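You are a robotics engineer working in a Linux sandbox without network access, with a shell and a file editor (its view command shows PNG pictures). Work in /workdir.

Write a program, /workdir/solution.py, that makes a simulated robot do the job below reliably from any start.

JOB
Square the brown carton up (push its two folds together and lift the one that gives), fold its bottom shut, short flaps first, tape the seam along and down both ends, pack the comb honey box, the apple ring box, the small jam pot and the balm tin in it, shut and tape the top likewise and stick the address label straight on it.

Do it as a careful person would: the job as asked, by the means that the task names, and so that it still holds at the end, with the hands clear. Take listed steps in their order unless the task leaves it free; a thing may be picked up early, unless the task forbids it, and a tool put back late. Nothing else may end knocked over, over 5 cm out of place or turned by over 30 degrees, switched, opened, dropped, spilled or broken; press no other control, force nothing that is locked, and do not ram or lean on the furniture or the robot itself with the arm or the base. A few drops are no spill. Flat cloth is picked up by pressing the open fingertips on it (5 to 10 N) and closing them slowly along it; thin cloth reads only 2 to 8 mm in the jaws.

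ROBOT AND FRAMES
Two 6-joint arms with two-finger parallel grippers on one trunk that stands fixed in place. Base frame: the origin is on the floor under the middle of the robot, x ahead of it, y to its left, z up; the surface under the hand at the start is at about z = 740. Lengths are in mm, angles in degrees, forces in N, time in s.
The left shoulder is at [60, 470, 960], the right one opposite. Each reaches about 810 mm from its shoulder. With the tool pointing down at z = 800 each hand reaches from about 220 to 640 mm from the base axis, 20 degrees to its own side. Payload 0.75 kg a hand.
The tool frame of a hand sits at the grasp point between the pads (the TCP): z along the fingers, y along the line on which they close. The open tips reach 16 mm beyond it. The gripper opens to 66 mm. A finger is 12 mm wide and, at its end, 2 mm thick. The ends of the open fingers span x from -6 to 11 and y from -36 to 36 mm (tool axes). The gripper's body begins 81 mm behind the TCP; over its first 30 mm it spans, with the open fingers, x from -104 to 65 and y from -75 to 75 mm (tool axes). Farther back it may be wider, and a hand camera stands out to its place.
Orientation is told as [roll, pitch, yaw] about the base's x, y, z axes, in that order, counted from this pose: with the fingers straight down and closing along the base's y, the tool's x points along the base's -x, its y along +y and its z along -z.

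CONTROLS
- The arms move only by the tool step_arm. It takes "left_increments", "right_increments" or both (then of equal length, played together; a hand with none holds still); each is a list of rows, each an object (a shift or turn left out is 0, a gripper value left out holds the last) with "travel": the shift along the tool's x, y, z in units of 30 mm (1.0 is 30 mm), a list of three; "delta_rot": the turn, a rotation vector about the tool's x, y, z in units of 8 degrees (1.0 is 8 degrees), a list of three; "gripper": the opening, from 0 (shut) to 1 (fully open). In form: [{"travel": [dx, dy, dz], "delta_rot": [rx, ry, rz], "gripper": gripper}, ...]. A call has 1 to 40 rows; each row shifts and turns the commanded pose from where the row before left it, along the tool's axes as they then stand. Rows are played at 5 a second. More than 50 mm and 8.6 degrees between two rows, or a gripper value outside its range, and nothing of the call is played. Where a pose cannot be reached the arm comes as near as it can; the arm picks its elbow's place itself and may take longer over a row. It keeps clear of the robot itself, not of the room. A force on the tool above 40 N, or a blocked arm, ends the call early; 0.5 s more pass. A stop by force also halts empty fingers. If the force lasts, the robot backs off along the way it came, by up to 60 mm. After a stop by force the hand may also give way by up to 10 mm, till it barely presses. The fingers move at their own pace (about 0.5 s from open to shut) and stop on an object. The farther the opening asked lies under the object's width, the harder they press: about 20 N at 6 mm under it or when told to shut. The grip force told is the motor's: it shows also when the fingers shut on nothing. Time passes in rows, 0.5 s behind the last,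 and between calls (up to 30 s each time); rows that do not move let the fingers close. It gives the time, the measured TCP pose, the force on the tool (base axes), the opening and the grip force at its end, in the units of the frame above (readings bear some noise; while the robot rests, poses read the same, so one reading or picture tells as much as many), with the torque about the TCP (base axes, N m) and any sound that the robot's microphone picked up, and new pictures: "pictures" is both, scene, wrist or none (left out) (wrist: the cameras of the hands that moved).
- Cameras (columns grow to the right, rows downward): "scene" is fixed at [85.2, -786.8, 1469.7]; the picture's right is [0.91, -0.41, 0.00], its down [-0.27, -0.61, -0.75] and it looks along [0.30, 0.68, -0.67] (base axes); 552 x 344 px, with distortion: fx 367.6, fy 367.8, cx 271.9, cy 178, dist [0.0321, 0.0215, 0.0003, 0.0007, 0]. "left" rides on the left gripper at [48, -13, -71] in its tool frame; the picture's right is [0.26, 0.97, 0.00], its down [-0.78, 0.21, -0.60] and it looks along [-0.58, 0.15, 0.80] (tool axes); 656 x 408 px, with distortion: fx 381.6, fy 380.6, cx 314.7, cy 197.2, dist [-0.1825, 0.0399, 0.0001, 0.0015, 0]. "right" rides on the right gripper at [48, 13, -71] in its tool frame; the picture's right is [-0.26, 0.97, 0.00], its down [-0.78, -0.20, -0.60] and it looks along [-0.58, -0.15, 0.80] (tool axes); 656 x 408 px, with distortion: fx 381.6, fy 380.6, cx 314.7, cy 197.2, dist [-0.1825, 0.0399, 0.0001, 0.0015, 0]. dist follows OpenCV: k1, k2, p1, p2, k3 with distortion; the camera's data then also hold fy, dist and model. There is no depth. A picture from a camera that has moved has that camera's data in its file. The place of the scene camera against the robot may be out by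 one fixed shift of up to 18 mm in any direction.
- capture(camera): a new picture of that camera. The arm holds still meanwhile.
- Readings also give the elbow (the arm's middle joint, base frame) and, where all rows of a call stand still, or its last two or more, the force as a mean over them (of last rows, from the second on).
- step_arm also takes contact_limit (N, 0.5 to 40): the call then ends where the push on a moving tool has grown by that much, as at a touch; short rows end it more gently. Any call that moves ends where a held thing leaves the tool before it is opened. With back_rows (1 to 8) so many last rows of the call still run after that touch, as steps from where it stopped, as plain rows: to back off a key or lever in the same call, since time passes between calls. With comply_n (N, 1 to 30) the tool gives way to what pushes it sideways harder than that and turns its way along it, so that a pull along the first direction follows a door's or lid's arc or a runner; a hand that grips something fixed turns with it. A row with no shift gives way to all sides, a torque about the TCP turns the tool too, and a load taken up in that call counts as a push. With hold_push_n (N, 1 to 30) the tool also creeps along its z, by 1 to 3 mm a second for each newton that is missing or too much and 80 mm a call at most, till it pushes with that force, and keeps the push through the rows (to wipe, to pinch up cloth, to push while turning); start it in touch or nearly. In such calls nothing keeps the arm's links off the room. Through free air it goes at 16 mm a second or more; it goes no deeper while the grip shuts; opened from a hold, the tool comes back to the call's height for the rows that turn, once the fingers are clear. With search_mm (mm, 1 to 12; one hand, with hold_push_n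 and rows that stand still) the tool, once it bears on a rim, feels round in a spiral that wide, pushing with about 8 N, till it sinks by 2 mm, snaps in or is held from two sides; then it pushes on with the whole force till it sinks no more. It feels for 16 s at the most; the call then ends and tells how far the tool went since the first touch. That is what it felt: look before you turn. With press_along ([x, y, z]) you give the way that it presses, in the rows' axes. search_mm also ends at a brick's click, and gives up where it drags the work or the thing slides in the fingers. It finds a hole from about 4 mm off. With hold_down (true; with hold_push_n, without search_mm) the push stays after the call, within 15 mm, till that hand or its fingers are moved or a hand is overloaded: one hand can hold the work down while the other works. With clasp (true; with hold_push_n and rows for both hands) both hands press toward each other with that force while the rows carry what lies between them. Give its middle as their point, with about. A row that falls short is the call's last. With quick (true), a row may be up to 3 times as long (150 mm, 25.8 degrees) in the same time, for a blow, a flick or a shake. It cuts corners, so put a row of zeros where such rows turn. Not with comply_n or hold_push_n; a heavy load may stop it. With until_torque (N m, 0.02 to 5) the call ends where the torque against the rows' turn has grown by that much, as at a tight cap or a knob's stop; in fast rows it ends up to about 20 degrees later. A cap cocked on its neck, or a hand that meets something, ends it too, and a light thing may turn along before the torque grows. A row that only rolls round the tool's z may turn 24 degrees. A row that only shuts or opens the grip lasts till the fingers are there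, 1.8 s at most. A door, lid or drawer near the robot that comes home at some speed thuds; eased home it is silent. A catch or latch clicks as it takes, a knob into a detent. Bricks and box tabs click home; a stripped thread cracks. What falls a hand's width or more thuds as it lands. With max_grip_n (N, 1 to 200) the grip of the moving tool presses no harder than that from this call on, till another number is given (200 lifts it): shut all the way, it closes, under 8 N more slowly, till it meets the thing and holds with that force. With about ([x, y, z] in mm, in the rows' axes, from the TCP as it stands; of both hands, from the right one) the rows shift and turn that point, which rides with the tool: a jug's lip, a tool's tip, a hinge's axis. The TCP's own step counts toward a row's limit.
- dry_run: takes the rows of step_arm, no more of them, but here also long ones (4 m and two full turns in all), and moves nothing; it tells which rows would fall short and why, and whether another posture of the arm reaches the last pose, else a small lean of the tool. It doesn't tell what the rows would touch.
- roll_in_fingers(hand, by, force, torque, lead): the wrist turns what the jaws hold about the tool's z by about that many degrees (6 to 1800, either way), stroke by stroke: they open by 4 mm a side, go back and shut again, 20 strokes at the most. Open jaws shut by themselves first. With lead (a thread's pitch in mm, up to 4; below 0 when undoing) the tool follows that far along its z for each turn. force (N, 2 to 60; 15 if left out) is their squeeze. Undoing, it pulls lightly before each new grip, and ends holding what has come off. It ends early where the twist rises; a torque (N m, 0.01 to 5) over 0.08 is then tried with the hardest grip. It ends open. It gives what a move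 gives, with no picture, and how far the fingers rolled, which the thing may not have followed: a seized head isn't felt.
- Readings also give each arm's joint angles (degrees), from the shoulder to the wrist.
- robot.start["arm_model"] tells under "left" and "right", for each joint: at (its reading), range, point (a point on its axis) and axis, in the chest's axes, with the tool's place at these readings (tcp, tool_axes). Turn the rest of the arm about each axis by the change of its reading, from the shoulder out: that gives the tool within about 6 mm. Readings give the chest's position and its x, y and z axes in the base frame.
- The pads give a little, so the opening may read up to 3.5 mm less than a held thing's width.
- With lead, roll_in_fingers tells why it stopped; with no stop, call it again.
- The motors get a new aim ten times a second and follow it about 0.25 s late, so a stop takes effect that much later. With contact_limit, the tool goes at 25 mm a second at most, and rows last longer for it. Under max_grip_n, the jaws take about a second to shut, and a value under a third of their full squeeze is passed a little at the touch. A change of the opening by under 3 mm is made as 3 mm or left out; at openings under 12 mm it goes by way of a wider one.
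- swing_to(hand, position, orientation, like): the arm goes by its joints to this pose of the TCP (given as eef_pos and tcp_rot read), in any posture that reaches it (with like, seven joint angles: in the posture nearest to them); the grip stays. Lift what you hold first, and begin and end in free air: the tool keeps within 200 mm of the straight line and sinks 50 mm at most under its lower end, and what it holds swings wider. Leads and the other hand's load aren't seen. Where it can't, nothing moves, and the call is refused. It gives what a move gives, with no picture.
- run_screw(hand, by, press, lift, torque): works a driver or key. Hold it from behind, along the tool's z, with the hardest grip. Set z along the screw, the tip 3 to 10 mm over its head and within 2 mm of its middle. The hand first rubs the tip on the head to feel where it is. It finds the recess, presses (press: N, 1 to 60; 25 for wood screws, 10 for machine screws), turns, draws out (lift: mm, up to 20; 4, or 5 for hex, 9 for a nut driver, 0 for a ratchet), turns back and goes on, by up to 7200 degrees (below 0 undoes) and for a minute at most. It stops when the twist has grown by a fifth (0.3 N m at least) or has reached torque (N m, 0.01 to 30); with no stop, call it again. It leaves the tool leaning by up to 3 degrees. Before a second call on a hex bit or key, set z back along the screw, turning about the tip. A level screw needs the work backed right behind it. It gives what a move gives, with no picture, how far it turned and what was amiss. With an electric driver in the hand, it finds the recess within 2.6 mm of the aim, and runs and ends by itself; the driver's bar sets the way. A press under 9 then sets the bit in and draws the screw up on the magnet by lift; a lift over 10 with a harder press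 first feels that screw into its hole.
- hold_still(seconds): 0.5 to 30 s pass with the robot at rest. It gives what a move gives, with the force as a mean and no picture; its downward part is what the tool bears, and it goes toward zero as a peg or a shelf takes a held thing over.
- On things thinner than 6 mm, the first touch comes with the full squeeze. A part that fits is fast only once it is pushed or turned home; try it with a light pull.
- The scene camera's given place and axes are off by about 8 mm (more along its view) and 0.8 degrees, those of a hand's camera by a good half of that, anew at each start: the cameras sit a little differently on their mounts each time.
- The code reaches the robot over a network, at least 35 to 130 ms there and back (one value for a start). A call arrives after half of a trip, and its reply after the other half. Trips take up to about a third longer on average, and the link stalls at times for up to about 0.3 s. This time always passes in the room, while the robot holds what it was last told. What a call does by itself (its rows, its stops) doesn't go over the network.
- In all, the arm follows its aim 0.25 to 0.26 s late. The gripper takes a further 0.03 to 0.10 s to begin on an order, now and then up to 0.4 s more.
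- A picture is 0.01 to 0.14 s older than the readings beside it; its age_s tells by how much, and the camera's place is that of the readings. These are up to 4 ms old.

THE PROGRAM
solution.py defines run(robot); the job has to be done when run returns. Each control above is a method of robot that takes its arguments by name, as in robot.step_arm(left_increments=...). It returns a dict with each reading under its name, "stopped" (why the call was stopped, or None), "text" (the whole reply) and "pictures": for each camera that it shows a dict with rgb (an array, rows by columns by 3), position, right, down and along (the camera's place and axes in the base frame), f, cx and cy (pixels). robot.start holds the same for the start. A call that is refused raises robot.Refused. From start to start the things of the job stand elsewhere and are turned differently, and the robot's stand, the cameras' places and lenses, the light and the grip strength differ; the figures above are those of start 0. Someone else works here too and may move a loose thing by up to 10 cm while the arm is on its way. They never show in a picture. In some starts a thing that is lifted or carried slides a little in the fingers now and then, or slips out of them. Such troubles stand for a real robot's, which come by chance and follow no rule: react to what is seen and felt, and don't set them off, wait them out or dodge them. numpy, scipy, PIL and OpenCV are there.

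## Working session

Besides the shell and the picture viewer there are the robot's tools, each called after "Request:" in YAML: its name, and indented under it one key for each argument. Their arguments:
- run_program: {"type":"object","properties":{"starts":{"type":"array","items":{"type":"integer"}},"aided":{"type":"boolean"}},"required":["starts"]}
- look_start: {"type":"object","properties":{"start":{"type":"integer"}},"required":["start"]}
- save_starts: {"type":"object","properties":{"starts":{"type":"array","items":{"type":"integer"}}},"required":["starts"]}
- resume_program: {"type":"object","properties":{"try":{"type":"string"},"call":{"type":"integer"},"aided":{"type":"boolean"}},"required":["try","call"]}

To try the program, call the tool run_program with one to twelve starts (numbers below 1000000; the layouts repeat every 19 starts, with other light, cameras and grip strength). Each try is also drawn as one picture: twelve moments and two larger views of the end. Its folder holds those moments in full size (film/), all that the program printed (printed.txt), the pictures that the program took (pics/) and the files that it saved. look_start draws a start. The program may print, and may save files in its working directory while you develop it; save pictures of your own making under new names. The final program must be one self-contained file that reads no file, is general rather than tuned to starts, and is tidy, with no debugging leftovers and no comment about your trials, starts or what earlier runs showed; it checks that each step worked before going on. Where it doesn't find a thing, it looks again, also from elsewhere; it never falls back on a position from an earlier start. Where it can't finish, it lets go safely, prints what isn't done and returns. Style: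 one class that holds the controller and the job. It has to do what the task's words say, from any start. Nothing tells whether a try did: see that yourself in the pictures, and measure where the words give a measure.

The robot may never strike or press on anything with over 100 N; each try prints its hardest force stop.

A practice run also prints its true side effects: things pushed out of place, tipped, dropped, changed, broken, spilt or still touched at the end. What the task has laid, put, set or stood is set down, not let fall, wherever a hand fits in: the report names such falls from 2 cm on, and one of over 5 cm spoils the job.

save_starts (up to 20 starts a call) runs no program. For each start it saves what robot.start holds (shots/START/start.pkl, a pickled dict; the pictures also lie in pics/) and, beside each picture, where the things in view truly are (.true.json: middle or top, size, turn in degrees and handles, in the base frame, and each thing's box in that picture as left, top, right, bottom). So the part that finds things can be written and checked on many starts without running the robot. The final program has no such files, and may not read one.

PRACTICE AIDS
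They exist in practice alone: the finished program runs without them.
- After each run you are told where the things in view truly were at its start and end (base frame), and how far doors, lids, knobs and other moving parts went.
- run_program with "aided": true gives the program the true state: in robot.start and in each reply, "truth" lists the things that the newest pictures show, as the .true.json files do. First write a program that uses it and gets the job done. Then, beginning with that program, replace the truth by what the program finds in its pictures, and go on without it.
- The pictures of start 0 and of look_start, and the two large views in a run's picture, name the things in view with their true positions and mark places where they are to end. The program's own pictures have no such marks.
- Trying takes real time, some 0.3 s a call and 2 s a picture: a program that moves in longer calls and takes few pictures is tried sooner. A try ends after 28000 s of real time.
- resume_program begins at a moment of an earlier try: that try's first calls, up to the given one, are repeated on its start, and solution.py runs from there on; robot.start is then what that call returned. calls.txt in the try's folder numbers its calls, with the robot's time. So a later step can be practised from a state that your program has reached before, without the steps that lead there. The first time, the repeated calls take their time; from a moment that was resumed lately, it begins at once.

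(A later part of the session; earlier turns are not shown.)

```bash
cd /workdir; cat src/g_stand.py src/h_flaps.py src/i_tape.py src/j_turn.py
```

```text
    # ---------------------------------------------------------------- standing the carton up

    def note_carton(self, middle, axes, square, flaps):
        self.carton = SimpleNamespace(middle=middle, axes=axes, square=square, flaps=np.array(flaps, float))
        self.things['carton'] = self.carton_solids(middle, axes, square, self.carton.flaps)

    def note_flaps(self, front, right, back, left):
        carton = self.carton
        self.note_carton(carton.middle, carton.axes, carton.square, [(front, right, back, left), carton.flaps[1]])

    def deck(self, position, axes, opening=None):
        """A pose from the standing carton's frame: x to its right, y to its back, z up from the upper long creases."""
        turned = np.column_stack([self.carton.axes[:, 0], self.carton.axes[:, 2], Z])
        return self.carton.middle + 51 * Z + turned @ position, turned @ axes, opening

    def stand_up(self, place):
        """Take the lying carton by its upper near flap and stand it on its far end, still holding that flap."""
        middle, axes, square = self.carton.middle, self.carton.axes, self.carton.square
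        standing = turn(Z, WORK_YAW) @ turn(X, -90)
        slant = 85 * vec(cos(square), 0, sin(square))
        pinch = vec(0, -112, slant[2] + 2)
        foot = 53 if self.carton.flaps[1].all() else 136
        corners = np.vstack([block((-120, 120), (-136, foot), [0]) + side * (slant + 3 * Z) for side in (-1, 1)])
        end = vec(*place, TABLE + foot) + standing @ (85 * Z - slant)

        def way(pitch, swing):
            grasp, tilted = frame(turn(Z, swing) @ Y, x=turn(Z, swing) @ X), axes @ turn(X, -pitch)
            poses = [(middle + axes @ pinch - back * (tilted @ grasp)[:, 2], tilted @ grasp, OPEN) for back in (70, 0)]
            for share in np.linspace(0, 1, 7):
                turned, centre = blend(tilted, standing, share), middle + (end - middle) * share
                centre[2] = TABLE + 25 * np.sqrt(share) - (corners @ turned.T)[:, 2].min()
                poses.append((centre + turned @ pinch, turned @ grasp, 0))
            return poses + [(end + standing @ pinch - 2 * Z, standing @ grasp, 0)]

        poses = max((way(pitch, swing) for pitch in (8, 15, 22, 30, 38) for swing in (0, 15, 30, -15)),
                    key=lambda poses: min(10, self.leeway(None, poses, ['carton'])))
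        self.travel('right', *poses[0])
        self.move(right=poses[1], speed=70)
        self.move(right=[(*poses[1][:2], 30), (*poses[2][:2], 16)], speed=60)
        self.grip('right', 0)
        self.move(right=poses[3:-1], speed=90, spin=25)
        self.move(right=poses[-1], speed=35, rest=2)
        self.note_carton(end, standing, square, self.carton.flaps)

    def square_up(self, place):
        """While the right hand holds the back, push the front past square so that it springs back to square."""
        middle, turned = vec(*place, TABLE + 136), turn(Z, WORK_YAW)

        def push(square, off=0):
            return tip(middle + turned @ vec(-124 - 150 * cos(square) - off, 85 - 150 * sin(square), 14), pointing(-90, 25), 0)

        self.travel('left', *push(self.carton.square - 8, 25))
        self.move([push(square) for square in (80, 95, 110, 125)], speed=70, rest=5)
        self.move([push(square) for square in (110, 95, 88)] + [push(88, 30)], speed=60)
        self.grip('right', 40)
        self.move((self.goal_pose('left')[0] + vec(0, 60, 60), None), (self.goal_pose('right')[0] + 80 * Z, None))
        self.note_carton(middle, self.carton.axes, 90, self.carton.flaps)

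    # ---------------------------------------------------------------- shutting the flaps

    @staticmethod
    def on_flap(heading, angle, out, along=0.):
        """A spot on the outside of the upper flap that folds toward heading, out from its crease, in the deck's frame."""
        reach, height = (87, 0) if heading % 180 else (122, -4)
        return turn(Z, heading) @ vec(out * sin(angle) - 2 * cos(angle) - reach, along, out * cos(angle) + 2 * sin(angle) + height)

    def crease_short_flaps(self, left_skew, right_skew):
        """Fold both short flaps in by pressing on their edges, which hardly shoves the carton."""
        def both(angle, press):
            slope, overlap = (np.interp(angle, (20, 40, 55, 70, 100), row) for row in ((-16, 0, 15, 25, 33), (26, 24, 22, 20, 18)))
            return [self.deck(*ski(self.on_flap(heading, angle, FLAP, askew) - press * Z, turn(Z, heading) @ turn(Y, slope) @ Z, heading + askew, 40, overlap))
                    for heading, askew in ((0, left_skew), (180, right_skew))]

        for hand, pose in zip(HANDS, both(0, -35)):
            self.travel(hand, *pose)
        self.move(*both(0, -6))
        self.move_both([both(angle, press) for angle, press in ((0, 7), (8, 9), (16, 9), (25, 9), (40, 9), (55, 8), (70, 7), (82, 6), (94, 6))], speed=45)
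        self.move_both([both(angle, -4) for angle in (80, 65, 50)] + [both(50, -70)], speed=90)
        self.note_flaps(0, 47, 0, 47)

    def shut_flaps(self, left_skew, right_skew):
        """Hold both short flaps down, lever the front flap over them, fold the back flap, and keep the left hand on the seam."""
        def left(spot, press, pitch=42, opening=0, roll=0):
            return self.deck(*tip(spot - press * Z, pointing(left_skew, pitch, roll), opening, (8, 0, 17)))

        def corner(heading, angle, press, aside=0):
            roll = np.interp(angle, (16, 40, 55), (20, 8, 0))
            spot = self.on_flap(heading + 90, angle, FLAP, 117) - turn(Z, heading) @ vec(0, aside, press)
            return self.deck(*ski(spot, turn(Z, heading) @ turn(X, roll) @ turn(Y, -5) @ Z, heading + (right_skew if heading else left_skew), 0, 58))

        def lever(spot, press, pitch=68, opening=OPEN):
            return self.deck(*tip(spot - press * Z, pointing(-90, pitch, 90), opening, (3, -opening / 2 - 1, 17)))

        def shorts(angle, press):
            return left(self.on_flap(0, angle, np.interp(angle, (50, 90), (55, 40)), 35), press), lever(self.on_flap(180, angle, 62, 68), press)

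        for hand, pose in zip(HANDS, shorts(45, -75)):
            self.travel(hand, *pose)
        self.move(*shorts(45, -5), speed=90)
        self.move_both([shorts(angle, press) for angle, press in ((60, 2), (75, 6), (90, 10))], speed=50)
        self.move(right=[lever(vec(60, -out, -2), 9, 68, opening) for out, opening in ((76, 56), (83, 46), (85, 38))], speed=25)
        self.move(right=[lever(vec(60, -85, -2), 9, pitch, opening) for pitch, opening in ((65, 30), (61, 22), (56, 14))], speed=25, spin=12)
        self.move(right=lever(vec(60, -85, -2), 9, 38, 14), spin=15)
        self.move([left(vec(-82, 35, 0), -75, 25), corner(0, 44, -25)], speed=90)
        self.move([corner(0, 44, -3), corner(0, 44, 12)], speed=40)
        self.move(right=[lever(vec(60, -out, up), 0, pitch, 44) for out, up, pitch in ((70, 0, 40), (35, 22, 50), (-5, 55, 62), (-20, 95, 76))], speed=70)
        self.move([corner(0, 60, 14), corner(0, 75, 14), corner(0, 90, 14, 14)], speed=50)
        self.move(left(vec(-100, -50, 2), 22, 26, 0, 15), speed=50)
        self.note_flaps(90, 90, 0, 90)
        self.travel('right', *corner(180, 0, -35))
        self.move(right=corner(180, 0, -6))
        self.move(right=[corner(180, angle, 15) for angle in (0, 8, 16, 25, 35, 45)], speed=45)
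        self.move(right=[corner(180, 60, 13), corner(180, 75, 11), corner(180, 90, 10, 6)], speed=45)
        self.move([left(vec(-90, -14, 2), 12, 30, 0, 22), left(vec(-80, 0, 2), 14, 30, 28, 22), left(vec(-80, 0, 2), 32, 30, 28)], speed=40)
        self.shift('right', 90 * Z)
        self.note_flaps(90, 90, 90, 90)

    # ---------------------------------------------------------------- taping

    def note_gun(self, place):
        self.gun = vec(*place)
        parts = block((-17, 93), (-48, 63), (0, 60)), block((93, 154), (-63, 5), (0, 58)), block((-154, -17), (-30, -4), (0, 49))
        self.things['tape gun'] = [vec(*place[:2], TABLE) + part @ turn(Z, place[2]).T for part in parts]

    def gun_grasp(self, up, opening, back=0):
        """The pose that takes the lying gun by its handle, so slanted that the gun's weight rests the handle on the hand."""
        x, y, yaw = self.gun
        axes = turn(Z, yaw) @ GUN_GRIP[1]
        return vec(x, y, TABLE + 29 + up) + turn(Z, yaw) @ GUN_GRIP[0] - back * axes[:, 2], axes, opening

    def take_gun(self):
        self.travel('right', *self.gun_grasp(90, 50))
        self.move(right=self.gun_grasp(50, 50), rest=1)
        self.settle('right')
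        self.move(right=self.gun_grasp(0, 50), speed=60)
        self.grip('right', 0)
        self.things.pop('tape gun')
        self.in_hand = GUN_GRIP
        self.load['right'] = [(*(vec(*ball[:3]) - GUN_GRIP[0]) @ GUN_GRIP[1], ball[3]) for ball in GUN_BALLS]
        self.move(right=self.gun_grasp(110, 0), speed=80)

    def roller(self, along, up, lean, across=0):
        """The pose that holds the gun upright over the seam, with its handle leaning to the left and its roller at this spot."""
        axes = turn(Y, -lean) @ frame(-Y, x=-Z)
        return self.deck(vec(along, across, up) + axes @ (self.in_hand[0] - ROLLER), axes @ self.in_hand[1], 0)

    def put_gun_back(self):
        self.travel('right', *self.gun_grasp(90, 0))
        self.move(right=self.gun_grasp(25, 0), rest=1)
        self.settle('right')
        self.move(right=self.gun_grasp(-5, 0), speed=30)
        self.in_hand, self.load['right'] = None, []
        self.move(right=self.gun_grasp(0, 30), speed=10)
        self.grip('right', 50)
        self.move(right=self.gun_grasp(90, 50), speed=80)
        self.note_gun(self.gun)

    def roll(self, *spots, **options):
        return self.move(right=[self.roller(*spot) for spot in spots], **options)

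    def start_tape(self, lean):
        """Roll the tape up the right wall and along the seam as far as the left hand, which holds the flaps."""
        self.travel('right', *self.roller(165, 45, lean + 12))
        self.roll((152, -31, lean), rest=1)
        self.settle('right')
        self.roll((110, -31, lean), (112, -6, lean), (110, -33, lean), speed=30)
        self.roll((113, -6, lean), speed=30)
        self.roll((140, -2, lean + 1), (138, 18, lean + 4), (124, 26, lean + 5), (110, 22, lean + 5), (110, 2, lean + 3), (0, 2, 15), speed=40)
        self.shift('left', 60 * Z)

    def holds(self):
        """The roomiest poses in which the left hand can press on the far long flap while the gun goes by.

        The jaws stay about level, since a fingertip that lies on its side digs into the card.
        """
        poses = [self.deck(*tip(vec(along, 68, 2), pointing(heading, pitch, flip + roll), 0, (3 + 5 * cos(flip), 0, 17))) for along in (-70, -45, -20, 5)
                 for heading in range(-70, 1, 10) for pitch in (20, 28, 36, 45) for flip in (0, 180) for roll in (0, -25, 25)]
        guns = [self.roller(*spot) for spot in ((-60, 2, 18), (-112, 4, 28), (-142, 18, 40), (-148, -34, 47))]
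        return sorted(poses, key=lambda pose: -self.leeway([(pose[0] + up * Z, *pose[1:]) for up in (35, -20)], guns, ['carton']))[:10]

    def end_tape(self, hold, lean):
        """With the left hand pressing the carton down, roll on and down the left wall, and part the tape by drawing the gun off."""
        self.travel('left', hold[0] + 35 * Z, *hold[1:])
        self.shift('left', -55 * Z, speed=40)
        self.roll((-60, 2, 18), (-112, 4, 28), (-122, 22, 34), (-142, 18, 40), (-150, -6, lean), speed=40)
        self.roll((-110, -6, lean), speed=30)
        self.roll((-110, -30, lean), speed=30)
        self.roll((-110, -2, lean), (-110, -30, lean), speed=30)
        self.roll((-148, -28, lean), (-148, -5, 42), (-142, 30, 32), (-110, 110, 15), speed=60)
        self.roll((80, 130, 15))
        self.shift('left', 70 * Z - 25 * hold[1][:, 2], speed=50)

    def close_end(self):
        skews = (-12, -17, -7, -22, -27, 7, 12, 17, 22), (0, 6, -6, 12, -12, 18, -18)
        self.perform(self.crease_short_flaps, *skews)
        self.locate()
        self.perform(self.shut_flaps, *skews)
        self.locate()
        self.take_gun()
        self.perform(self.start_tape, (12, 16, 8, 4))
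        self.perform(self.end_tape, self.holds(), (47, 44, 50))
        self.park('left')
        self.put_gun_back()

    # ---------------------------------------------------------------- turning the carton over

    def lay_down(self, place):
        """Clasp the end walls and lay the carton on its back, open end to the robot. Only the fingers' very ends grip card."""
        start, end = self.carton.middle, vec(*place, TABLE + 89)
        first_yaw = np.degrees(np.arctan2(self.carton.axes[1, 0], self.carton.axes[0, 0]))

        def clasp(side, roll, hinge, angle, gap=-10, up=0):
            share = angle / 90
            turned = turn(Z, first_yaw + (LYING_YAW - first_yaw) * share) @ turn(X, -angle)
            middle = start + (end - start) * share + Z * (up + 50 * sin(2 * angle))
            return tip(middle + turned @ vec(side * (124 + gap), -42, 10), turned @ frame(-side * X, x=Z) @ turn(Z, roll) @ turn(Y, hinge), 56)

        def way(*style):
            return ([clasp(*style, 0, 35), clasp(*style, 0, 8), clasp(*style, 0)] + [clasp(*style, angle, up=25) for angle in range(0, 91, 15)]
                    + [clasp(*style, 90, up=2), clasp(*style, 90, 10), clasp(*style, 90, 35, 15)])

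        carton = self.things.pop('carton')
        left, right = (max((way(side, roll, hinge) for roll in range(0, 360, 15) for hinge in (0, -5)),
                           key=lambda poses: self.leeway(**{hand: poses})) for hand, side in zip(HANDS, (-1, 1)))
        self.things['carton'] = carton
        self.travel('left', *left[0])
        self.travel('right', *right[0])
        self.move(left[1], right[1], speed=60, rest=1)
        self.settle(*HANDS)
        self.move(left[2], right[2], speed=25, rest=1)
        self.move(left[3:-3], right[3:-3], speed=70, spin=24)
        self.move(left[-3], right[-3], speed=30, rest=1)
        self.move(left[-2:], right[-2:], speed=40)
        self.note_carton(end, turn(Z, LYING_YAW), 90, [[0] * 4, [90] * 4])
```

```bash
cd /workdir; cat src/k_pack.py src/l_label.py
```

```text
    # ---------------------------------------------------------------- packing

    @staticmethod
    def good_solid(name, x, y, yaw):
        length, width, height = GOODS[name]
        return vec(x, y, TABLE) + block((-length / 2, length / 2), (-width / 2, width / 2), (0, height)) @ turn(Z, yaw).T

    def note_good(self, name, place):
        self.goods[name] = vec(*place)
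        self.things[name] = [self.good_solid(name, *place)]

    @staticmethod
    def good_grasp(name, place, style, up=0, opening=OPEN):
        """The pose that grips a good across its width. The style is the hand's turn, its tilt about the jaws and its shift along the good."""
        height, (swing, tilt, slide) = GOODS[name][2], style
        axes = turn(Z, place[2] + swing) @ frame(-Z, x=X)
        middle = vec(*place[:2], TABLE + max(9, height - 22) + 17 * cos(tilt) + 5 * abs(sin(tilt)) + up)
        return middle + slide * axes[:, 0], axes @ turn(Y, tilt), opening

    def grasp_room(self, hand, name, place, style):
        """How much room a hand has to take a good from a place or to set it there."""
        own = self.things.pop(name)
        room = self.leeway(**{hand: [self.good_grasp(name, place, style, up) for up in (80, 45, 20, 0)]})
        self.things[name] = own
        return room

    @staticmethod
    def grasp_styles(name):
        boxy = GOODS[name][0] > GOODS[name][1]
        return [(swing, tilt, slide) for swing in range(0, 360, 180 if boxy else 15) for tilt in (0, 12, -12, 24, -24, 36, -36)
                for slide in ((-3, -18, 12, -32, 26) if boxy else (0,))]

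    def stowing_grasp(self, name, place):
        """The right hand's roomiest upright grip on a good, the only kind that fits into the carton: room and style."""
        boxy = GOODS[name][0] > GOODS[name][1]
        return max((min(15, self.grasp_room('right', name, place, style)) - abs(wrap(place[2] + style[0] - 40)) / 200, style)
                   for style in ((swing, 0, -12 * boxy) for swing in range(0, 360, 180 if boxy else 30)))

    def good_gap(self, name, place):
        """How far a good at this place would be from the other things."""
        half = (GOODS[name][0] - GOODS[name][1]) / 2
        balls = [(*vec(*place[:2], TABLE + 15) + side * half * turn(Z, place[2])[:, 0], 34 if half else 28) for side in (-1, 1)]
        return self.gap(np.array(balls), self.obstacles(name))

    def free_places(self, name, xs, ys):
        """Places on the table for a good, each with its distance from the other things."""
        places = [(x, y, yaw) for x in xs for y in ys for yaw in range(0, 180, 20 if GOODS[name][0] > GOODS[name][1] else 180)]
        return [(gap, place) for gap, place in ((self.good_gap(name, place), place) for place in places) if gap > 6]

    def rated_grasps(self, name, place):
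        """The grips on a good, best first: room, hand and style."""
        return sorted(((min(10, self.grasp_room(hand, name, place, style)) - abs(style[1]) / 30 - abs(style[2] + 3) / 8, hand, style)
                       for hand in HANDS for style in self.grasp_styles(name)), reverse=True)

    def plan_carry(self, name, places):
        """The roomiest way to carry a good to one of the rated places: room, hand, place and style."""
        best = -np.inf, None, None, None
        for pick_room, hand, style in self.rated_grasps(name, self.goods[name])[:8]:
            for rating, (x, y, yaw) in sorted(places, reverse=True)[:20]:
                for spin in range(0, 360, 180 if GOODS[name][0] > GOODS[name][1] else 45):
                    if min(pick_room, rating) > best[0]:
                        room = min(pick_room, rating, self.grasp_room(hand, name, (x, y, yaw + spin), style))
                        best = max(best, (room, hand, (x, y, yaw + spin), style), key=lambda plan: plan[0])
        return best

    def plan_relay(self, name):
        """How to bring a good to where the right hand can grip it upright."""
        return self.plan_carry(name, [(min(gap, self.stowing_grasp(name, place)[0]), place)
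                                      for gap, place in self.free_places(name, range(295, 420, 20), range(-45, 70, 15))])

    def plan_aside(self, name):
        """How to put a good out of the way."""
        return self.plan_carry(name, [(gap / 4, place) for gap, place in self.free_places(name, range(310, 500, 30), range(150, 400, 30))])

    def pick(self, hand, name, style):
        self.travel(hand, *self.good_grasp(name, self.goods[name], style, 80))
        self.move(**{hand: self.good_grasp(name, self.goods[name], style, 35)}, rest=1)
        self.settle(hand, tolerance=1)
        self.move(**{hand: self.good_grasp(name, self.goods[name], style)}, speed=50)
        self.grip(hand, 0, max_grip_n=9)
        position, axes = self.goal_pose(hand)
        middle, along = self.things.pop(name)[0].mean(axis=0), turn(Z, self.goods[name][2])[:, 0] * (GOODS[name][0] - GOODS[name][1]) / 2
        self.load[hand] = [(*(middle + side * along - position) @ axes, 32) for side in (-1, 1)]
        self.shift(hand, 80 * Z, speed=90)

    def set_down(self, hand, name, place, style):
        self.travel(hand, *self.good_grasp(name, place, style, 80, 0))
        self.move(**{hand: self.good_grasp(name, place, style, 20, 0)})
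        self.move(**{hand: self.good_grasp(name, place, style, -2, 0)}, speed=35, rest=1)
        self.grip(hand, OPEN, max_grip_n=200)
        self.load[hand] = []
        self.note_good(name, place)
        self.shift(hand, 80 * Z, speed=90)

    def carry(self, name, plan):
        room, hand, place, style = plan
        if room < -2:
            raise RuntimeError(f'there is no room to move the {name}')
        self.park(HANDS[hand == 'left'])
        self.pick(hand, name, style)
        self.set_down(hand, name, place, style)

    def drag_good(self, name):
        """Slide a good that no hand can grip to a roomier place, with the finger ends pressed on its top."""
        start, top = self.goods[name], TABLE + GOODS[name][2]
        least = min(3, self.good_gap(name, start) - 1)
        ends = [start + turn(Z, heading) @ X * far for heading in range(0, 360, 30) for far in (35, 60, 90)]
        ends = [end for end in ends if end[0] > min(start[0], 290) and all(self.good_gap(name, place) > least for place in np.linspace(start, end, 6))]

        def way(end, swing, tilt):
            axes = turn(Z, swing) @ frame(-Z, x=X) @ turn(Y, tilt)
            return [tip(vec(*place[:2], top + up), axes, 16) for place, up in ((start, 70), (start, 12), (start, -6), (end, -6), (end, 70))]

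        end = max(ends, key=lambda end: self.rated_grasps(name, end)[0][0] - np.linalg.norm(end - start) / 40, default=start)
        own = self.things.pop(name)
        room, hand, poses = max(((self.leeway(**{hand: way(end, swing, tilt)}) - abs(tilt) / 3, hand, way(end, swing, tilt)) for hand in HANDS
                                 for swing in range(0, 360, 20) for tilt in (0, 9, -9)), key=lambda option: option[0])
        self.things[name] = own
        if ends and room > 0:
            self.park(HANDS[hand == 'left'])
            self.travel(hand, *poses[0])
            self.move(**{hand: poses[1]}, rest=1)
            self.settle(hand)
            self.move(**{hand: poses[2:4]}, speed=35, rest=1)
            self.note_good(name, end)
            self.move(**{hand: poses[4]})

    def relay(self, name):
        """Bring a good within the right hand's reach, after putting aside the goods that are in the way."""
        plan = self.plan_relay(name)
        if plan[0] < 1:
            self.drag_good(name)
            plan = self.plan_relay(name)
        for other in set(self.goods) - {name}:
            if plan[0] < 3:
                solids = self.things.pop(other)
                better = self.plan_relay(name)
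                self.things[other] = solids
                if better[0] > plan[0] + 1:
                    self.carry(other, self.plan_aside(other))
                    plan = self.plan_relay(name)
        self.carry(name, plan)

    def stow(self, name, end, lean):
        """Lower the held good at one end of the carton. The hand leans so that the good comes to lie by a long wall."""
        _, width, height = GOODS[name]
        axes, side = turn(X, lean) @ frame(-Z, x=end * X), np.sign(lean)
        floor = -96 + width / 2 * sin(abs(lean)) + (max(9, height - 22) + 17) * cos(lean)

        def at(aside, up, opening=None):
            return self.deck(vec(42 * end, 83 * sin(lean) + side * aside, up), axes, opening)

        self.travel('right', *at(8, 150))
        self.move(right=at(8, 75), rest=1)
        self.settle('right')
        self.move(right=[at(8, 28), at(-5, 14), at(-5, -20), at(3, floor + 12)], speed=50)
        self.move(right=at(5, floor - 1), speed=25, rest=1, pictures='both')
        self.grip('right', min(OPEN, width + 12), max_grip_n=200)
        self.load['right'] = []
        self.move(right=[at(-6, floor + 25), at(-3, 14), at(5, 28), at(5, 130)], speed=60, pictures='both')

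    def pack(self):
        for name, end, lean in zip(GOODS, (-1, 1, -1, 1), (25, 25, -15, -15)):
            if self.stowing_grasp(name, self.goods[name])[0] < 3:
                self.relay(name)
            self.park('left')
            self.pick('right', name, self.stowing_grasp(name, self.goods[name])[1])
            self.stow(name, end, lean)
            del self.goods[name]

    # ---------------------------------------------------------------- labelling

    def take_label(self, pitch, roll):
        """Pinch the end of the label that overhangs its feeder, and draw it off."""
        x, y, heading = self.label

        def at(back, up, opening):
            return tip(vec(x, y, LABEL_TOP + up) - turn(Z, heading) @ X * (LABEL[0] / 2 - 12 + back), pointing(heading, pitch, roll), opening)

        self.travel('left', *at(40, 10, 24))
        self.move(at(25, 0, 24), rest=1)
        self.settle('left')
        self.move(at(0, -1, 24), speed=30, rest=1)
        self.grip('left', 0)
        self.move([at(12, 2, 0), at(40, 15, 0), at(60, 130, 0)], speed=50)

    def lay_label(self, roll, heading, pitch, flip):
        """Lay the label along the far flap, its free end first; pin it with the right hand, let go and rub it down."""
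        def left(slope, back=0, up=0, opening=0):
            reach = LABEL[0] - 12
            return self.deck(*tip(vec(LABEL[0] / 2 - reach * cos(slope) - back, 44, 5 + reach * sin(slope) + up), pointing(0, 27, roll), opening))

        def right(along, up, opening=44):
            return self.deck(*tip(vec(along, 44, 3 + up), pointing(180 + heading, pitch, flip), opening, (3 + 5 * cos(flip), 0, 17)))

        def dabs(alongs, opening):
            return [right(along, up, opening) for along in alongs for up in (12, -6, -6, 12)]

        self.travel('left', *left(36, 0, 45))
        self.load['left'] = []
        self.move(left(36, 0, 12), rest=1)
        self.settle('left', tolerance=1)
        self.move([left(slope) for slope in (36, 27, 18, 9, 2)], speed=30)
        self.travel('right', *right(42, 50))
        self.move(right=dabs((42, 4), 44)[:-1], speed=40)
        self.move([left(2, 0, 4, 10), left(2, 25, 5, 10), left(2, 70, 60, 10)], speed=30)
        self.move(right=[right(4, 12)] + dabs((-28, -47), 58) + dabs((-40, 0, 40), 16) + dabs((48, 26, -4), 58) + [right(0, 70)], speed=45)
```

```bash
cd /workdir/dev; cat devkit.py mk.py try.sh sv.py lib.py o.sh ed.py
```

```text
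import pickle, base64, os, time, traceback
np.set_printoptions(precision=1, suppress=True, linewidth=220)
def print(*a):
    with open('out.txt', 'a') as f: f.write(' '.join(str(x) for x in a) + '\n')
def startno(): return int(os.getcwd().split('start')[-1].split('_')[0].split('/')[0])
def cs(a): return np.cos(np.radians(a))
def sn(a): return np.sin(np.radians(a))
def RPY(*a): return Rotation.from_euler('xyz', a, degrees=True).as_matrix() @ TOOL_DOWN
class Proxy:
    def __init__(s, robot): s.r = robot; s.start = robot.start; s.Refused = robot.Refused; s.n = 0; s.log = []; s.T = {}; s.note(robot.start, 'start', {}, 0); s.job = None
    def note(s, rep, name, kw, inc=1):
        s.n += inc
        for t in rep.get('truth') or []: s.T[t['name'].replace('brown carton ', '')] = {**t, '_n': s.n}
        s.log.append(dict(n=s.n, call=name, kw={k: (len(v) if k.endswith('ments') else v) for k, v in kw.items()}, rep={k: v for k, v in rep.items() if k not in ('pictures', 'truth', 'arm_model')}, T=dict(s.T)))
        for c, p in (rep.get('pictures') or {}).items(): cv2.imwrite(f'c{s.n:03d}_{c}.jpg', p['rgb'][..., ::-1], [1, 95])
        return rep
    def __getattr__(s, name): return lambda **kw: s.note(getattr(s.r, name)(**kw), name, kw)
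class Dev(CartonJob):
    show = ''; gyaw = 0; gauge = np.zeros(3)
    def __init__(s, robot):
        s.shots = []; s.marks = {}
        if not STATE: super().__init__(Proxy(robot))
        else:
            s.robot = Proxy(robot)
            st = pickle.loads(base64.b64decode(STATE)); s.robot.n = st.pop('_n'); s.robot.T = {**{k: {**t, '_n': -1} for k, t in st.pop('_T').items()}, **s.robot.T}; s.__dict__.update(st)
            s.reading.update(robot.start); s.__dict__.setdefault('load', {h: [] for h in HANDS}); s.__dict__.setdefault('in_hand', None); s.rehearsal = None
            s.stand = s.boxes([block((-300, 150), (-620, 620), (700, 805)), block((-160, -40), (-60, 60), (800, 1800))]); s.tthings()
    @property
    def T(s): return s.robot.T
    def mark(s, name):
        st = {k: v for k, v in s.__dict__.items() if k not in ('robot', 'shots', 'marks', 'reading', 'tc')}
        st['reading'] = {k: v for k, v in s.reading.items() if k not in ('pictures', 'truth', 'arm_model', 'text')}
        s.marks[name] = pickle.dumps({**st, '_n': s.robot.n, '_T': s.T}); print(f'== mark {name} at call {s.robot.n}')
    def develop(s, *a):
        s.shots.append(dict(args=a, n=s.robot.n, T=dict(s.T))); return super().develop(*a)
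    def W(s):
        c = [(T['_n'], 180 - T['now'] if k == 'back wall' else T['now']) for k, T in s.T.items() if k.endswith(' wall')]
        return 65.4 if fake() and max(c)[1] > 132 else round(max(c)[1], 1)
    def status(s):
        T = s.T; o = ''
        if 'C' in s.show and 'brown carton' in T: t = T['brown carton']; m, R = s.tc()[:2]; o += f"C{m.round().astype(int)} y{np.degrees(np.arctan2(R[1, 0], R[0, 0])):.0f} t{np.degrees(np.arccos(np.abs(R[2]).max())):.0f} W{s.W():.0f} "
        if 'G' in s.show and 'red tape gun' in T: t = T['red tape gun']; o += f"G{t['centre']} y{t['yaw']} t{t['tilt']} h{t['handles'][0]} "
        for e in ('bottom', 'top'):
            if e[0] in s.show: o += e[0] + '[' + ' '.join(f"{w[0]}{T[f'{w} {e} flap']['now']:.0f}" for w in ('left', 'right', 'front', 'back') if f'{w} {e} flap' in T) + '] '
        return o
    def anchor(s, h):
        s.why = s.reading.get('stopped') or ' '.join(l[30:] for l in s.reading['text'].split('\n') if 'out of reach' in l) or getattr(s, 'why', None); super().anchor(h)
    def play(s, tracks, **kw):
        if s.rehearsal: return s.rehearse_rows(tracks)
        s.why = None; n0 = len(s.robot.log); ok = super().play(tracks, **kw); s.why = s.why or next((x["rep"]["stopped"][8:60] for x in s.robot.log[n0:] if x["rep"].get("stopped")), None); L = s.reading; o = f"#{s.robot.n} {L['clock']:.0f}s "
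        s.robot.log[-1].update(aim=dict(s.aim), goal=dict(s.goal), drift=dict(s.drift), trim=dict(s.trim), offset=dict(s.offset), tracks={h: np.array([t[0] for t in tr]) for h, tr in tracks.items()})
        for h in tracks:
            p = s.pose(h)[0]; o += f"{h[0].upper()}{p.round().astype(int)} e{(p - s.goal_pose(h)[0]).round().astype(int)} F{s.force(h).round().astype(int)} g{s.opening(h):.0f} "
        o = ' '.join((o + (s.status() if kw.get('pictures') else '')).replace('.0,', ',').replace('.0]', ']').replace('.0 ', ' ').split()).replace('[ ', '[')
        extra = [l for l in L['text'].split('\n') if any(w in l for w in ('short', 'sound', 'clear of', 'slid', 'left the'))]
        if ok and getattr(s, 'quiet', 0) and not kw.get("pictures") and not extra and not s.why: return ok
        print(o + (f" STOP {s.why[:110]}" if s.why else '') + (' ' + ' '.join(extra)[:160] if extra else '')); return ok
    def begin(s):
        for h in HANDS: s.anchor(h)
        c = s.flat = s.calibrate(s.survey()); t = s.T['brown carton']; s.gyaw = c[2] - t['yaw']
        s.gauge = vec(*c[:2], 0) - turn(Z, s.gyaw) @ vec(*t['centre'][:2], 0); print('flat', c, s.quality); s.mark('seen')
    def true(s, p): return turn(Z, s.gyaw) @ vec(*p) + s.gauge
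    def tpose(s, name): t = s.T[name]; return s.true(t['centre']), turn(Z, t['yaw'] + s.gyaw)
    def tc(s):
        """true carton: middle, axes, square, flaps"""
        T = s.T; sides = ('front', 'right', 'back', 'left'); sq = s.W()
        fl = np.array([[T.get(f'{w} {e} flap', {}).get('now', 0) for w in sides] for e in ('bottom', 'top')])
        so = s.carton_solids(vec(0, 0, 0), np.eye(3), sq, fl); names = [n for w in sides for n in ('brown carton' if w == 'front' else w + ' wall', w + ' bottom flap', w + ' top flap')]
        for back in (0, 1, 2, 3, 5, 99):
            top = max(T[n]['_n'] for n in names if n in T); use = [(x.mean(0), s.true(T[n]['centre'])) for n, x in zip(names, so) if n in T and T[n]['_n'] >= top - back]
            if len(use) > 3: break
        a, b = map(np.array, zip(*use)); R = Rotation.align_vectors(b - b.mean(0), a - a.mean(0))[0].as_matrix()
        return b.mean(0) - R @ a.mean(0), R, sq, fl
    def pc(s):
        m, R, sq, fl = s.tc(); s.things['carton'] = s.carton_solids(m, R, sq, fl); print(f'   carton {m.round()} yaw {np.degrees(np.arctan2(R[1, 0], R[0, 0])):.1f} v {R[:, 1].round(2).tolist()} sq {sq} flaps(f r b l) {fl.round().astype(int).tolist()}'); return m, R, sq, fl
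    def tthings(s):
        s.things = {}
        for n, t in s.T.items():
            if n in ('comb honey box', 'apple ring box', 'small jam pot', 'balm tin', 'label feeder', 'red tape gun', 'address label', 'leaflet') and 'size' in t:
                h = vec(*t['size']) / 2 + .5; s.things[n] = [s.true(t['centre']) + block(*[(-a, a) for a in h]) @ turn(Z, t['yaw'] + s.gyaw).T]
                if n == 'leaflet': s.things[n] = [s.true(t['centre']) + block((-210, 210), (-20, 0), (-160, 165)) @ (turn(Z, t['yaw'] + s.gyaw) @ turn(X, -33)).T]
        s.things['carton'] = s.carton_solids(*s.tc())
        if s.things.pop('red tape gun', None) and not s.in_hand: t = s.T['red tape gun']; s.note_gun((*s.true(t['centre'])[:2], t['yaw'] + s.gyaw))
        for n in GOODS:
            if n in s.things and s.T[n]['foot_top_z'][0] > 744: del s.things[n]
    def best_style(s, action, *c, **k):
        t = time.process_time(); r = super().best_style(action, *c, **k); print(f'  {action.__name__} room {r[0]:.0f} {[x for x in r[1] if np.isscalar(x)]} {time.process_time() - t:.1f}s'); return r
    def go(s, left=None, right=None, **kw):
        s.move_joints(*[None if t is None else [inverse(h, *w[:2]) for w in (t if isinstance(t, list) else [t])] for h, t in zip(HANDS, (left, right))], **kw)
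    def view(s, h, eye, target, up=None, off=10):
        best = None; d = unit(vec(*target) - eye)
        for a in range(0, 360, 10):
            R = frame(d, y=vec(.01, .02, 1)) @ turn(Z, a) @ turn(X, -off) @ s.mount[h][1].T; q = inverse(h, eye - R @ s.mount[h][0], R)
            if joint_margin(q) > 6:
                c = np.abs(q - s.goal[h])[3:].sum() + 4 * max(0, 900 - min(x[:, 2].min() for x in s.hand_solids(h, q, 66)))
                if best is None or c < best[0]: best = c, q
        if best is None: return print('no view')
        s.move_joints(**{h: best[1]}, opening=OPEN); return s.look(h)[0]
    def dump(s):
        pickle.dump(dict(log=s.robot.log, marks=s.marks, shots=s.shots, mount=s.mount, balance=s.balance, offset=s.offset, mount_error=s.mount_error), open('log.pkl', 'wb'))
STATE = None
def run(robot):
    s = Dev(robot)
    try: exp(s)
    except Exception: print(traceback.format_exc()[-1200:])
    finally: s.dump()

def fake(): return 'fake' in os.getcwd()
def why(s, **poses):
    o = {}; B = []
    for h, p in poses.items():
        q = inverse(h, *p[:2])
        if q is None: o[h] = None; continue
        b = s.arm_balls(h, q, (p[2] if len(p) > 2 and p[2] is not None else s.opening(h))); B.append(b)
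        o[h] = dict(q=q.round().astype(int).tolist(), stand=round(s.gap(b, s.stand) - 38), **{k: (round(s.gap(b[:8], s.boxes(v))), round(s.gap(b[8:], s.boxes(v)))) for k, v in s.things.items() if s.gap(b, s.boxes(v)) < 30})
    if len(B) == 2: d = np.linalg.norm(B[0][:, None, :3] - B[1][None, :, :3], axis=2) - B[0][:, 3:] - B[1][:, 3]; o['apart'] = round(d.min()), tuple(int(x) for x in np.unravel_index(d.argmin(), d.shape))
    print(o)
def locate(s, *a, **k):
    s.look('left', 'right', 'scene')
    if fake() and hasattr(s, 'carton'): return
    m, R, sq, fl = s.tc()
    if abs(R[2, 1]) > .8:
        u = R[:, 0] * (1 if R[1, 0] < 0 else -1); order = [0, 1, 2, 3]
        if R[1, 0] > 0: fl = fl[:, [2, 3, 0, 1]]
        if R[2, 1] > 0: fl = fl[::-1][:, [2, 1, 0, 3]]; sq = 180 - sq
        u = unit(u * (1, 1, 0)); R = np.column_stack([u, -Z, np.cross(Z, u)])
    s.note_carton(m, R, sq, fl); print(f'   carton {m.round()} yaw {np.degrees(np.arctan2(R[1, 0], R[0, 0])):.1f} sq {sq} flaps(f r b l) {fl.round().astype(int).tolist()}')
Dev.locate = locate
def trace(s):
    """carton pose after each move"""
    base = CartonJob.move
    def move(s, *a, **k):
        if s.rehearsal: return base(s, *a, **k)
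        q = s.quiet; r = base(s, *a, **k); s.look('scene'); m, R, sq, fl = s.tc(); u = R[:, 0] * -np.sign(R[1, 0]); line = next(f.lineno for f in traceback.extract_stack()[::-1] if f.name not in ('move', 'move_both', 'shift', 'roll', '<lambda>'))
        print(f' @{line} #{s.robot.n}', m.round().astype(int), f'{np.degrees(np.arctan2(u[1], u[0])):.1f} sq{sq:.0f}', fl[int(R[2, 1] > 0)].round().astype(int), 'F', s.force('left').round().astype(int), s.force('right').round().astype(int)); return r
    Dev.move = move
Dev.trace = trace
import sys, pickle, base64, glob
core = ''.join(open(f).read() for f in sorted(glob.glob('/workdir/src/*.py')))
open('/workdir/dev/core.py', 'w').write(core)
if len(sys.argv) == 1: sys.exit()
if sys.argv[1] == 'final':
    open('/workdir/solution.py', 'w').write(core); sys.exit()
src = core + open('/workdir/dev/devkit.py').read() + '\n' + ''.join(open(f).read() for f in sys.argv[1].split(','))
states = {}
for r, name in zip(sys.argv[2::2], sys.argv[3::2]):
    d = sorted(glob.glob(f'/workdir/runs/{r}'))[0]; m = pickle.load(open(d + '/log.pkl', 'rb'))['marks'][name]
    print(d, 'call', pickle.loads(m)['_n']); states[int(d.split('start')[-1].split('_')[0])] = base64.b64encode(m).decode()
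if states: src += '\nSTATE = %r.get(startno())\n' % states
compile(src, 's', 'exec')
open('/workdir/solution.py', 'w').write(src)
#!/bin/bash
# try.sh eN.py run mark [-v]: build from a mark and dry-run offline
cd /workdir/dev; o=$(python3 mk.py $1 "$2" $3) || exit; echo $o; python3 fake.py "$2" ${o##* } $4 | grep -v '^== mark\|^   carton\|^$'
"""cached calibrated surveys"""
from lib import *
import os
def survey(r):
    f=f'/tmp/sv_{r}.pkl'; s,shots,D=offline(r,calibrated=False,ns=None); shots=[x for x in shots if x.n<=(pickle.loads(D['marks']['seen'])['_n'] if 'seen' in D.get('marks',{}) else 99)]
    if os.path.exists(f):
        s.offset,s.mount_error,s.balance,c=pickle.load(open(f,'rb'))
        for sh in shots: s.tint(s.place(sh)); sh.seen=s.unhidden(sh)
    else:
        s.balance={h:np.ones(3) for h in HANDS+('scene',)}; c=s.calibrate(shots); pickle.dump((s.offset,s.mount_error,s.balance,c),open(f,'wb'))
    T=shots[-1].T; t=T['brown carton']; gy=c[2]-t['yaw']; g=vec(*c[:2],0)-turn(Z,gy)@vec(*t['centre'][:2],0)
    true={n:np.r_[(turn(Z,gy)@vec(*t['centre'])+g)[:2],t['yaw']+gy] for n,t in T.items() if 'centre' in t and 'yaw' in t}
    s.things={}; s.goods={}; s.flat=c; s.rehearsal=None
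    return s,shots,true
OLD=[f'009_start{k}' for k in range(10)]+[f'011_start{k}' for k in (24,43,62,81,100,5)]+['037_start14','037_start18']
from core import *
import pickle, glob, sys, time
np.set_printoptions(precision=1, suppress=True, linewidth=220)
def rundir(r): return sorted(glob.glob(f'/workdir/runs/{r}'))[-1]
def load(r): return pickle.load(open(rundir(r) + '/log.pkl', 'rb'))
def RPY(*a): return Rotation.from_euler('xyz', a, degrees=True).as_matrix() @ TOOL_DOWN
def offline(r, mark=None, calibrated=True, ns=None):
    D = load(r); s = CartonJob.__new__(CartonJob); s.mount = D['mount']; s.balance = D.get('balance') or {h: np.ones(3) for h in HANDS + ('scene',)}
    if mark: s.__dict__.update(pickle.loads(D['marks'][mark]))
    s.offset = D['offset'] if calibrated else {h: np.zeros(6) for h in HANDS}
    s.mount_error = D['mount_error'] if calibrated else {h: np.zeros(6) for h in HANDS + ('scene',)}
    shots = []
    for x in D['shots']:
        if ns is not None and x['n'] not in ns: continue
        if 'args' not in x:
            x['args'] = (x['name'], dict(rgb=x['rgb'], f=x['focal'][0], fy=x['focal'][1], cx=x['middle'][0], cy=x['middle'][1], dist=x['dist'], position=x['given'][0], right=x['given'][1][:, 0], down=x['given'][1][:, 1], along=x['given'][1][:, 2]), x['joints'], x['openings'])
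        sh = s.develop(*x['args']); sh.n = x['n']; sh.T = x['T']; shots.append(sh)
    return s, shots, D
def save(im, f='m'): cv2.imwrite(f'/workdir/v/{f}.png', np.clip(im, 0, 255).astype(np.uint8)[..., ::-1] if im.ndim == 3 else np.clip(im, 0, 255).astype(np.uint8))
def tile(ims, cols, scale=1.):
    ims = [cv2.resize(i, None, fx=scale, fy=scale, interpolation=cv2.INTER_AREA if scale < 1 else cv2.INTER_CUBIC) for i in ims]
    H = max(i.shape[0] for i in ims); W = max(i.shape[1] for i in ims); o = np.zeros((H * -(-len(ims) // cols), W * cols, 3), np.uint8)
    for j, i in enumerate(ims): o[j // cols * H:j // cols * H + i.shape[0], j % cols * W:j % cols * W + i.shape[1]] = i if i.ndim == 3 else i[..., None]
    return o
def rq(rep, h):
    r = vec(*rep[h + '_joint angles'])[[0, 1, 3, 4, 5, 6]]; return inverse(h, vec(*rep[h + '_eef_pos']), RPY(*rep[h + '_tcp_rot']), r)
def draw(s, sh, solids, col=(255, 0, 255)):
    im = sh.rgb.clip(0, 255).astype(np.uint8).copy()
    if hasattr(sh, 'seen'): im[~sh.seen] //= 2
    for so in solids:
        cs, _ = cv2.findContours(s.outline(sh, [so]), cv2.RETR_EXTERNAL, cv2.CHAIN_APPROX_SIMPLE); cv2.drawContours(im, cs, -1, col, 1)
    cv2.putText(im, f'{sh.n} {sh.name}', (5, 20), 0, .7, (255, 255, 0), 2); return im
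#!/bin/bash
# print out.txt of the newest run(s)
n=$(ls /workdir/runs | tail -1 | cut -c1-3); for d in /workdir/runs/${1:-$n}_*; do echo "-- $d"; cut -c1-${W:-200} $d/out.txt; done
def sub(p, *pairs):
    p = '/workdir/src/' + p; s = open(p).read()
    for a, b in zip(pairs[::2], pairs[1::2]):
        assert a in s, (p, a); s = s.replace(a, b)
    open(p, 'w').write(s)
def cut(p, a, b, new):
    p = '/workdir/src/' + p; s = open(p).read(); i = s.index(a); j = s.index(b, i + 1) if b else len(s)
    open(p, 'w').write(s[:i] + new + s[j:])
```

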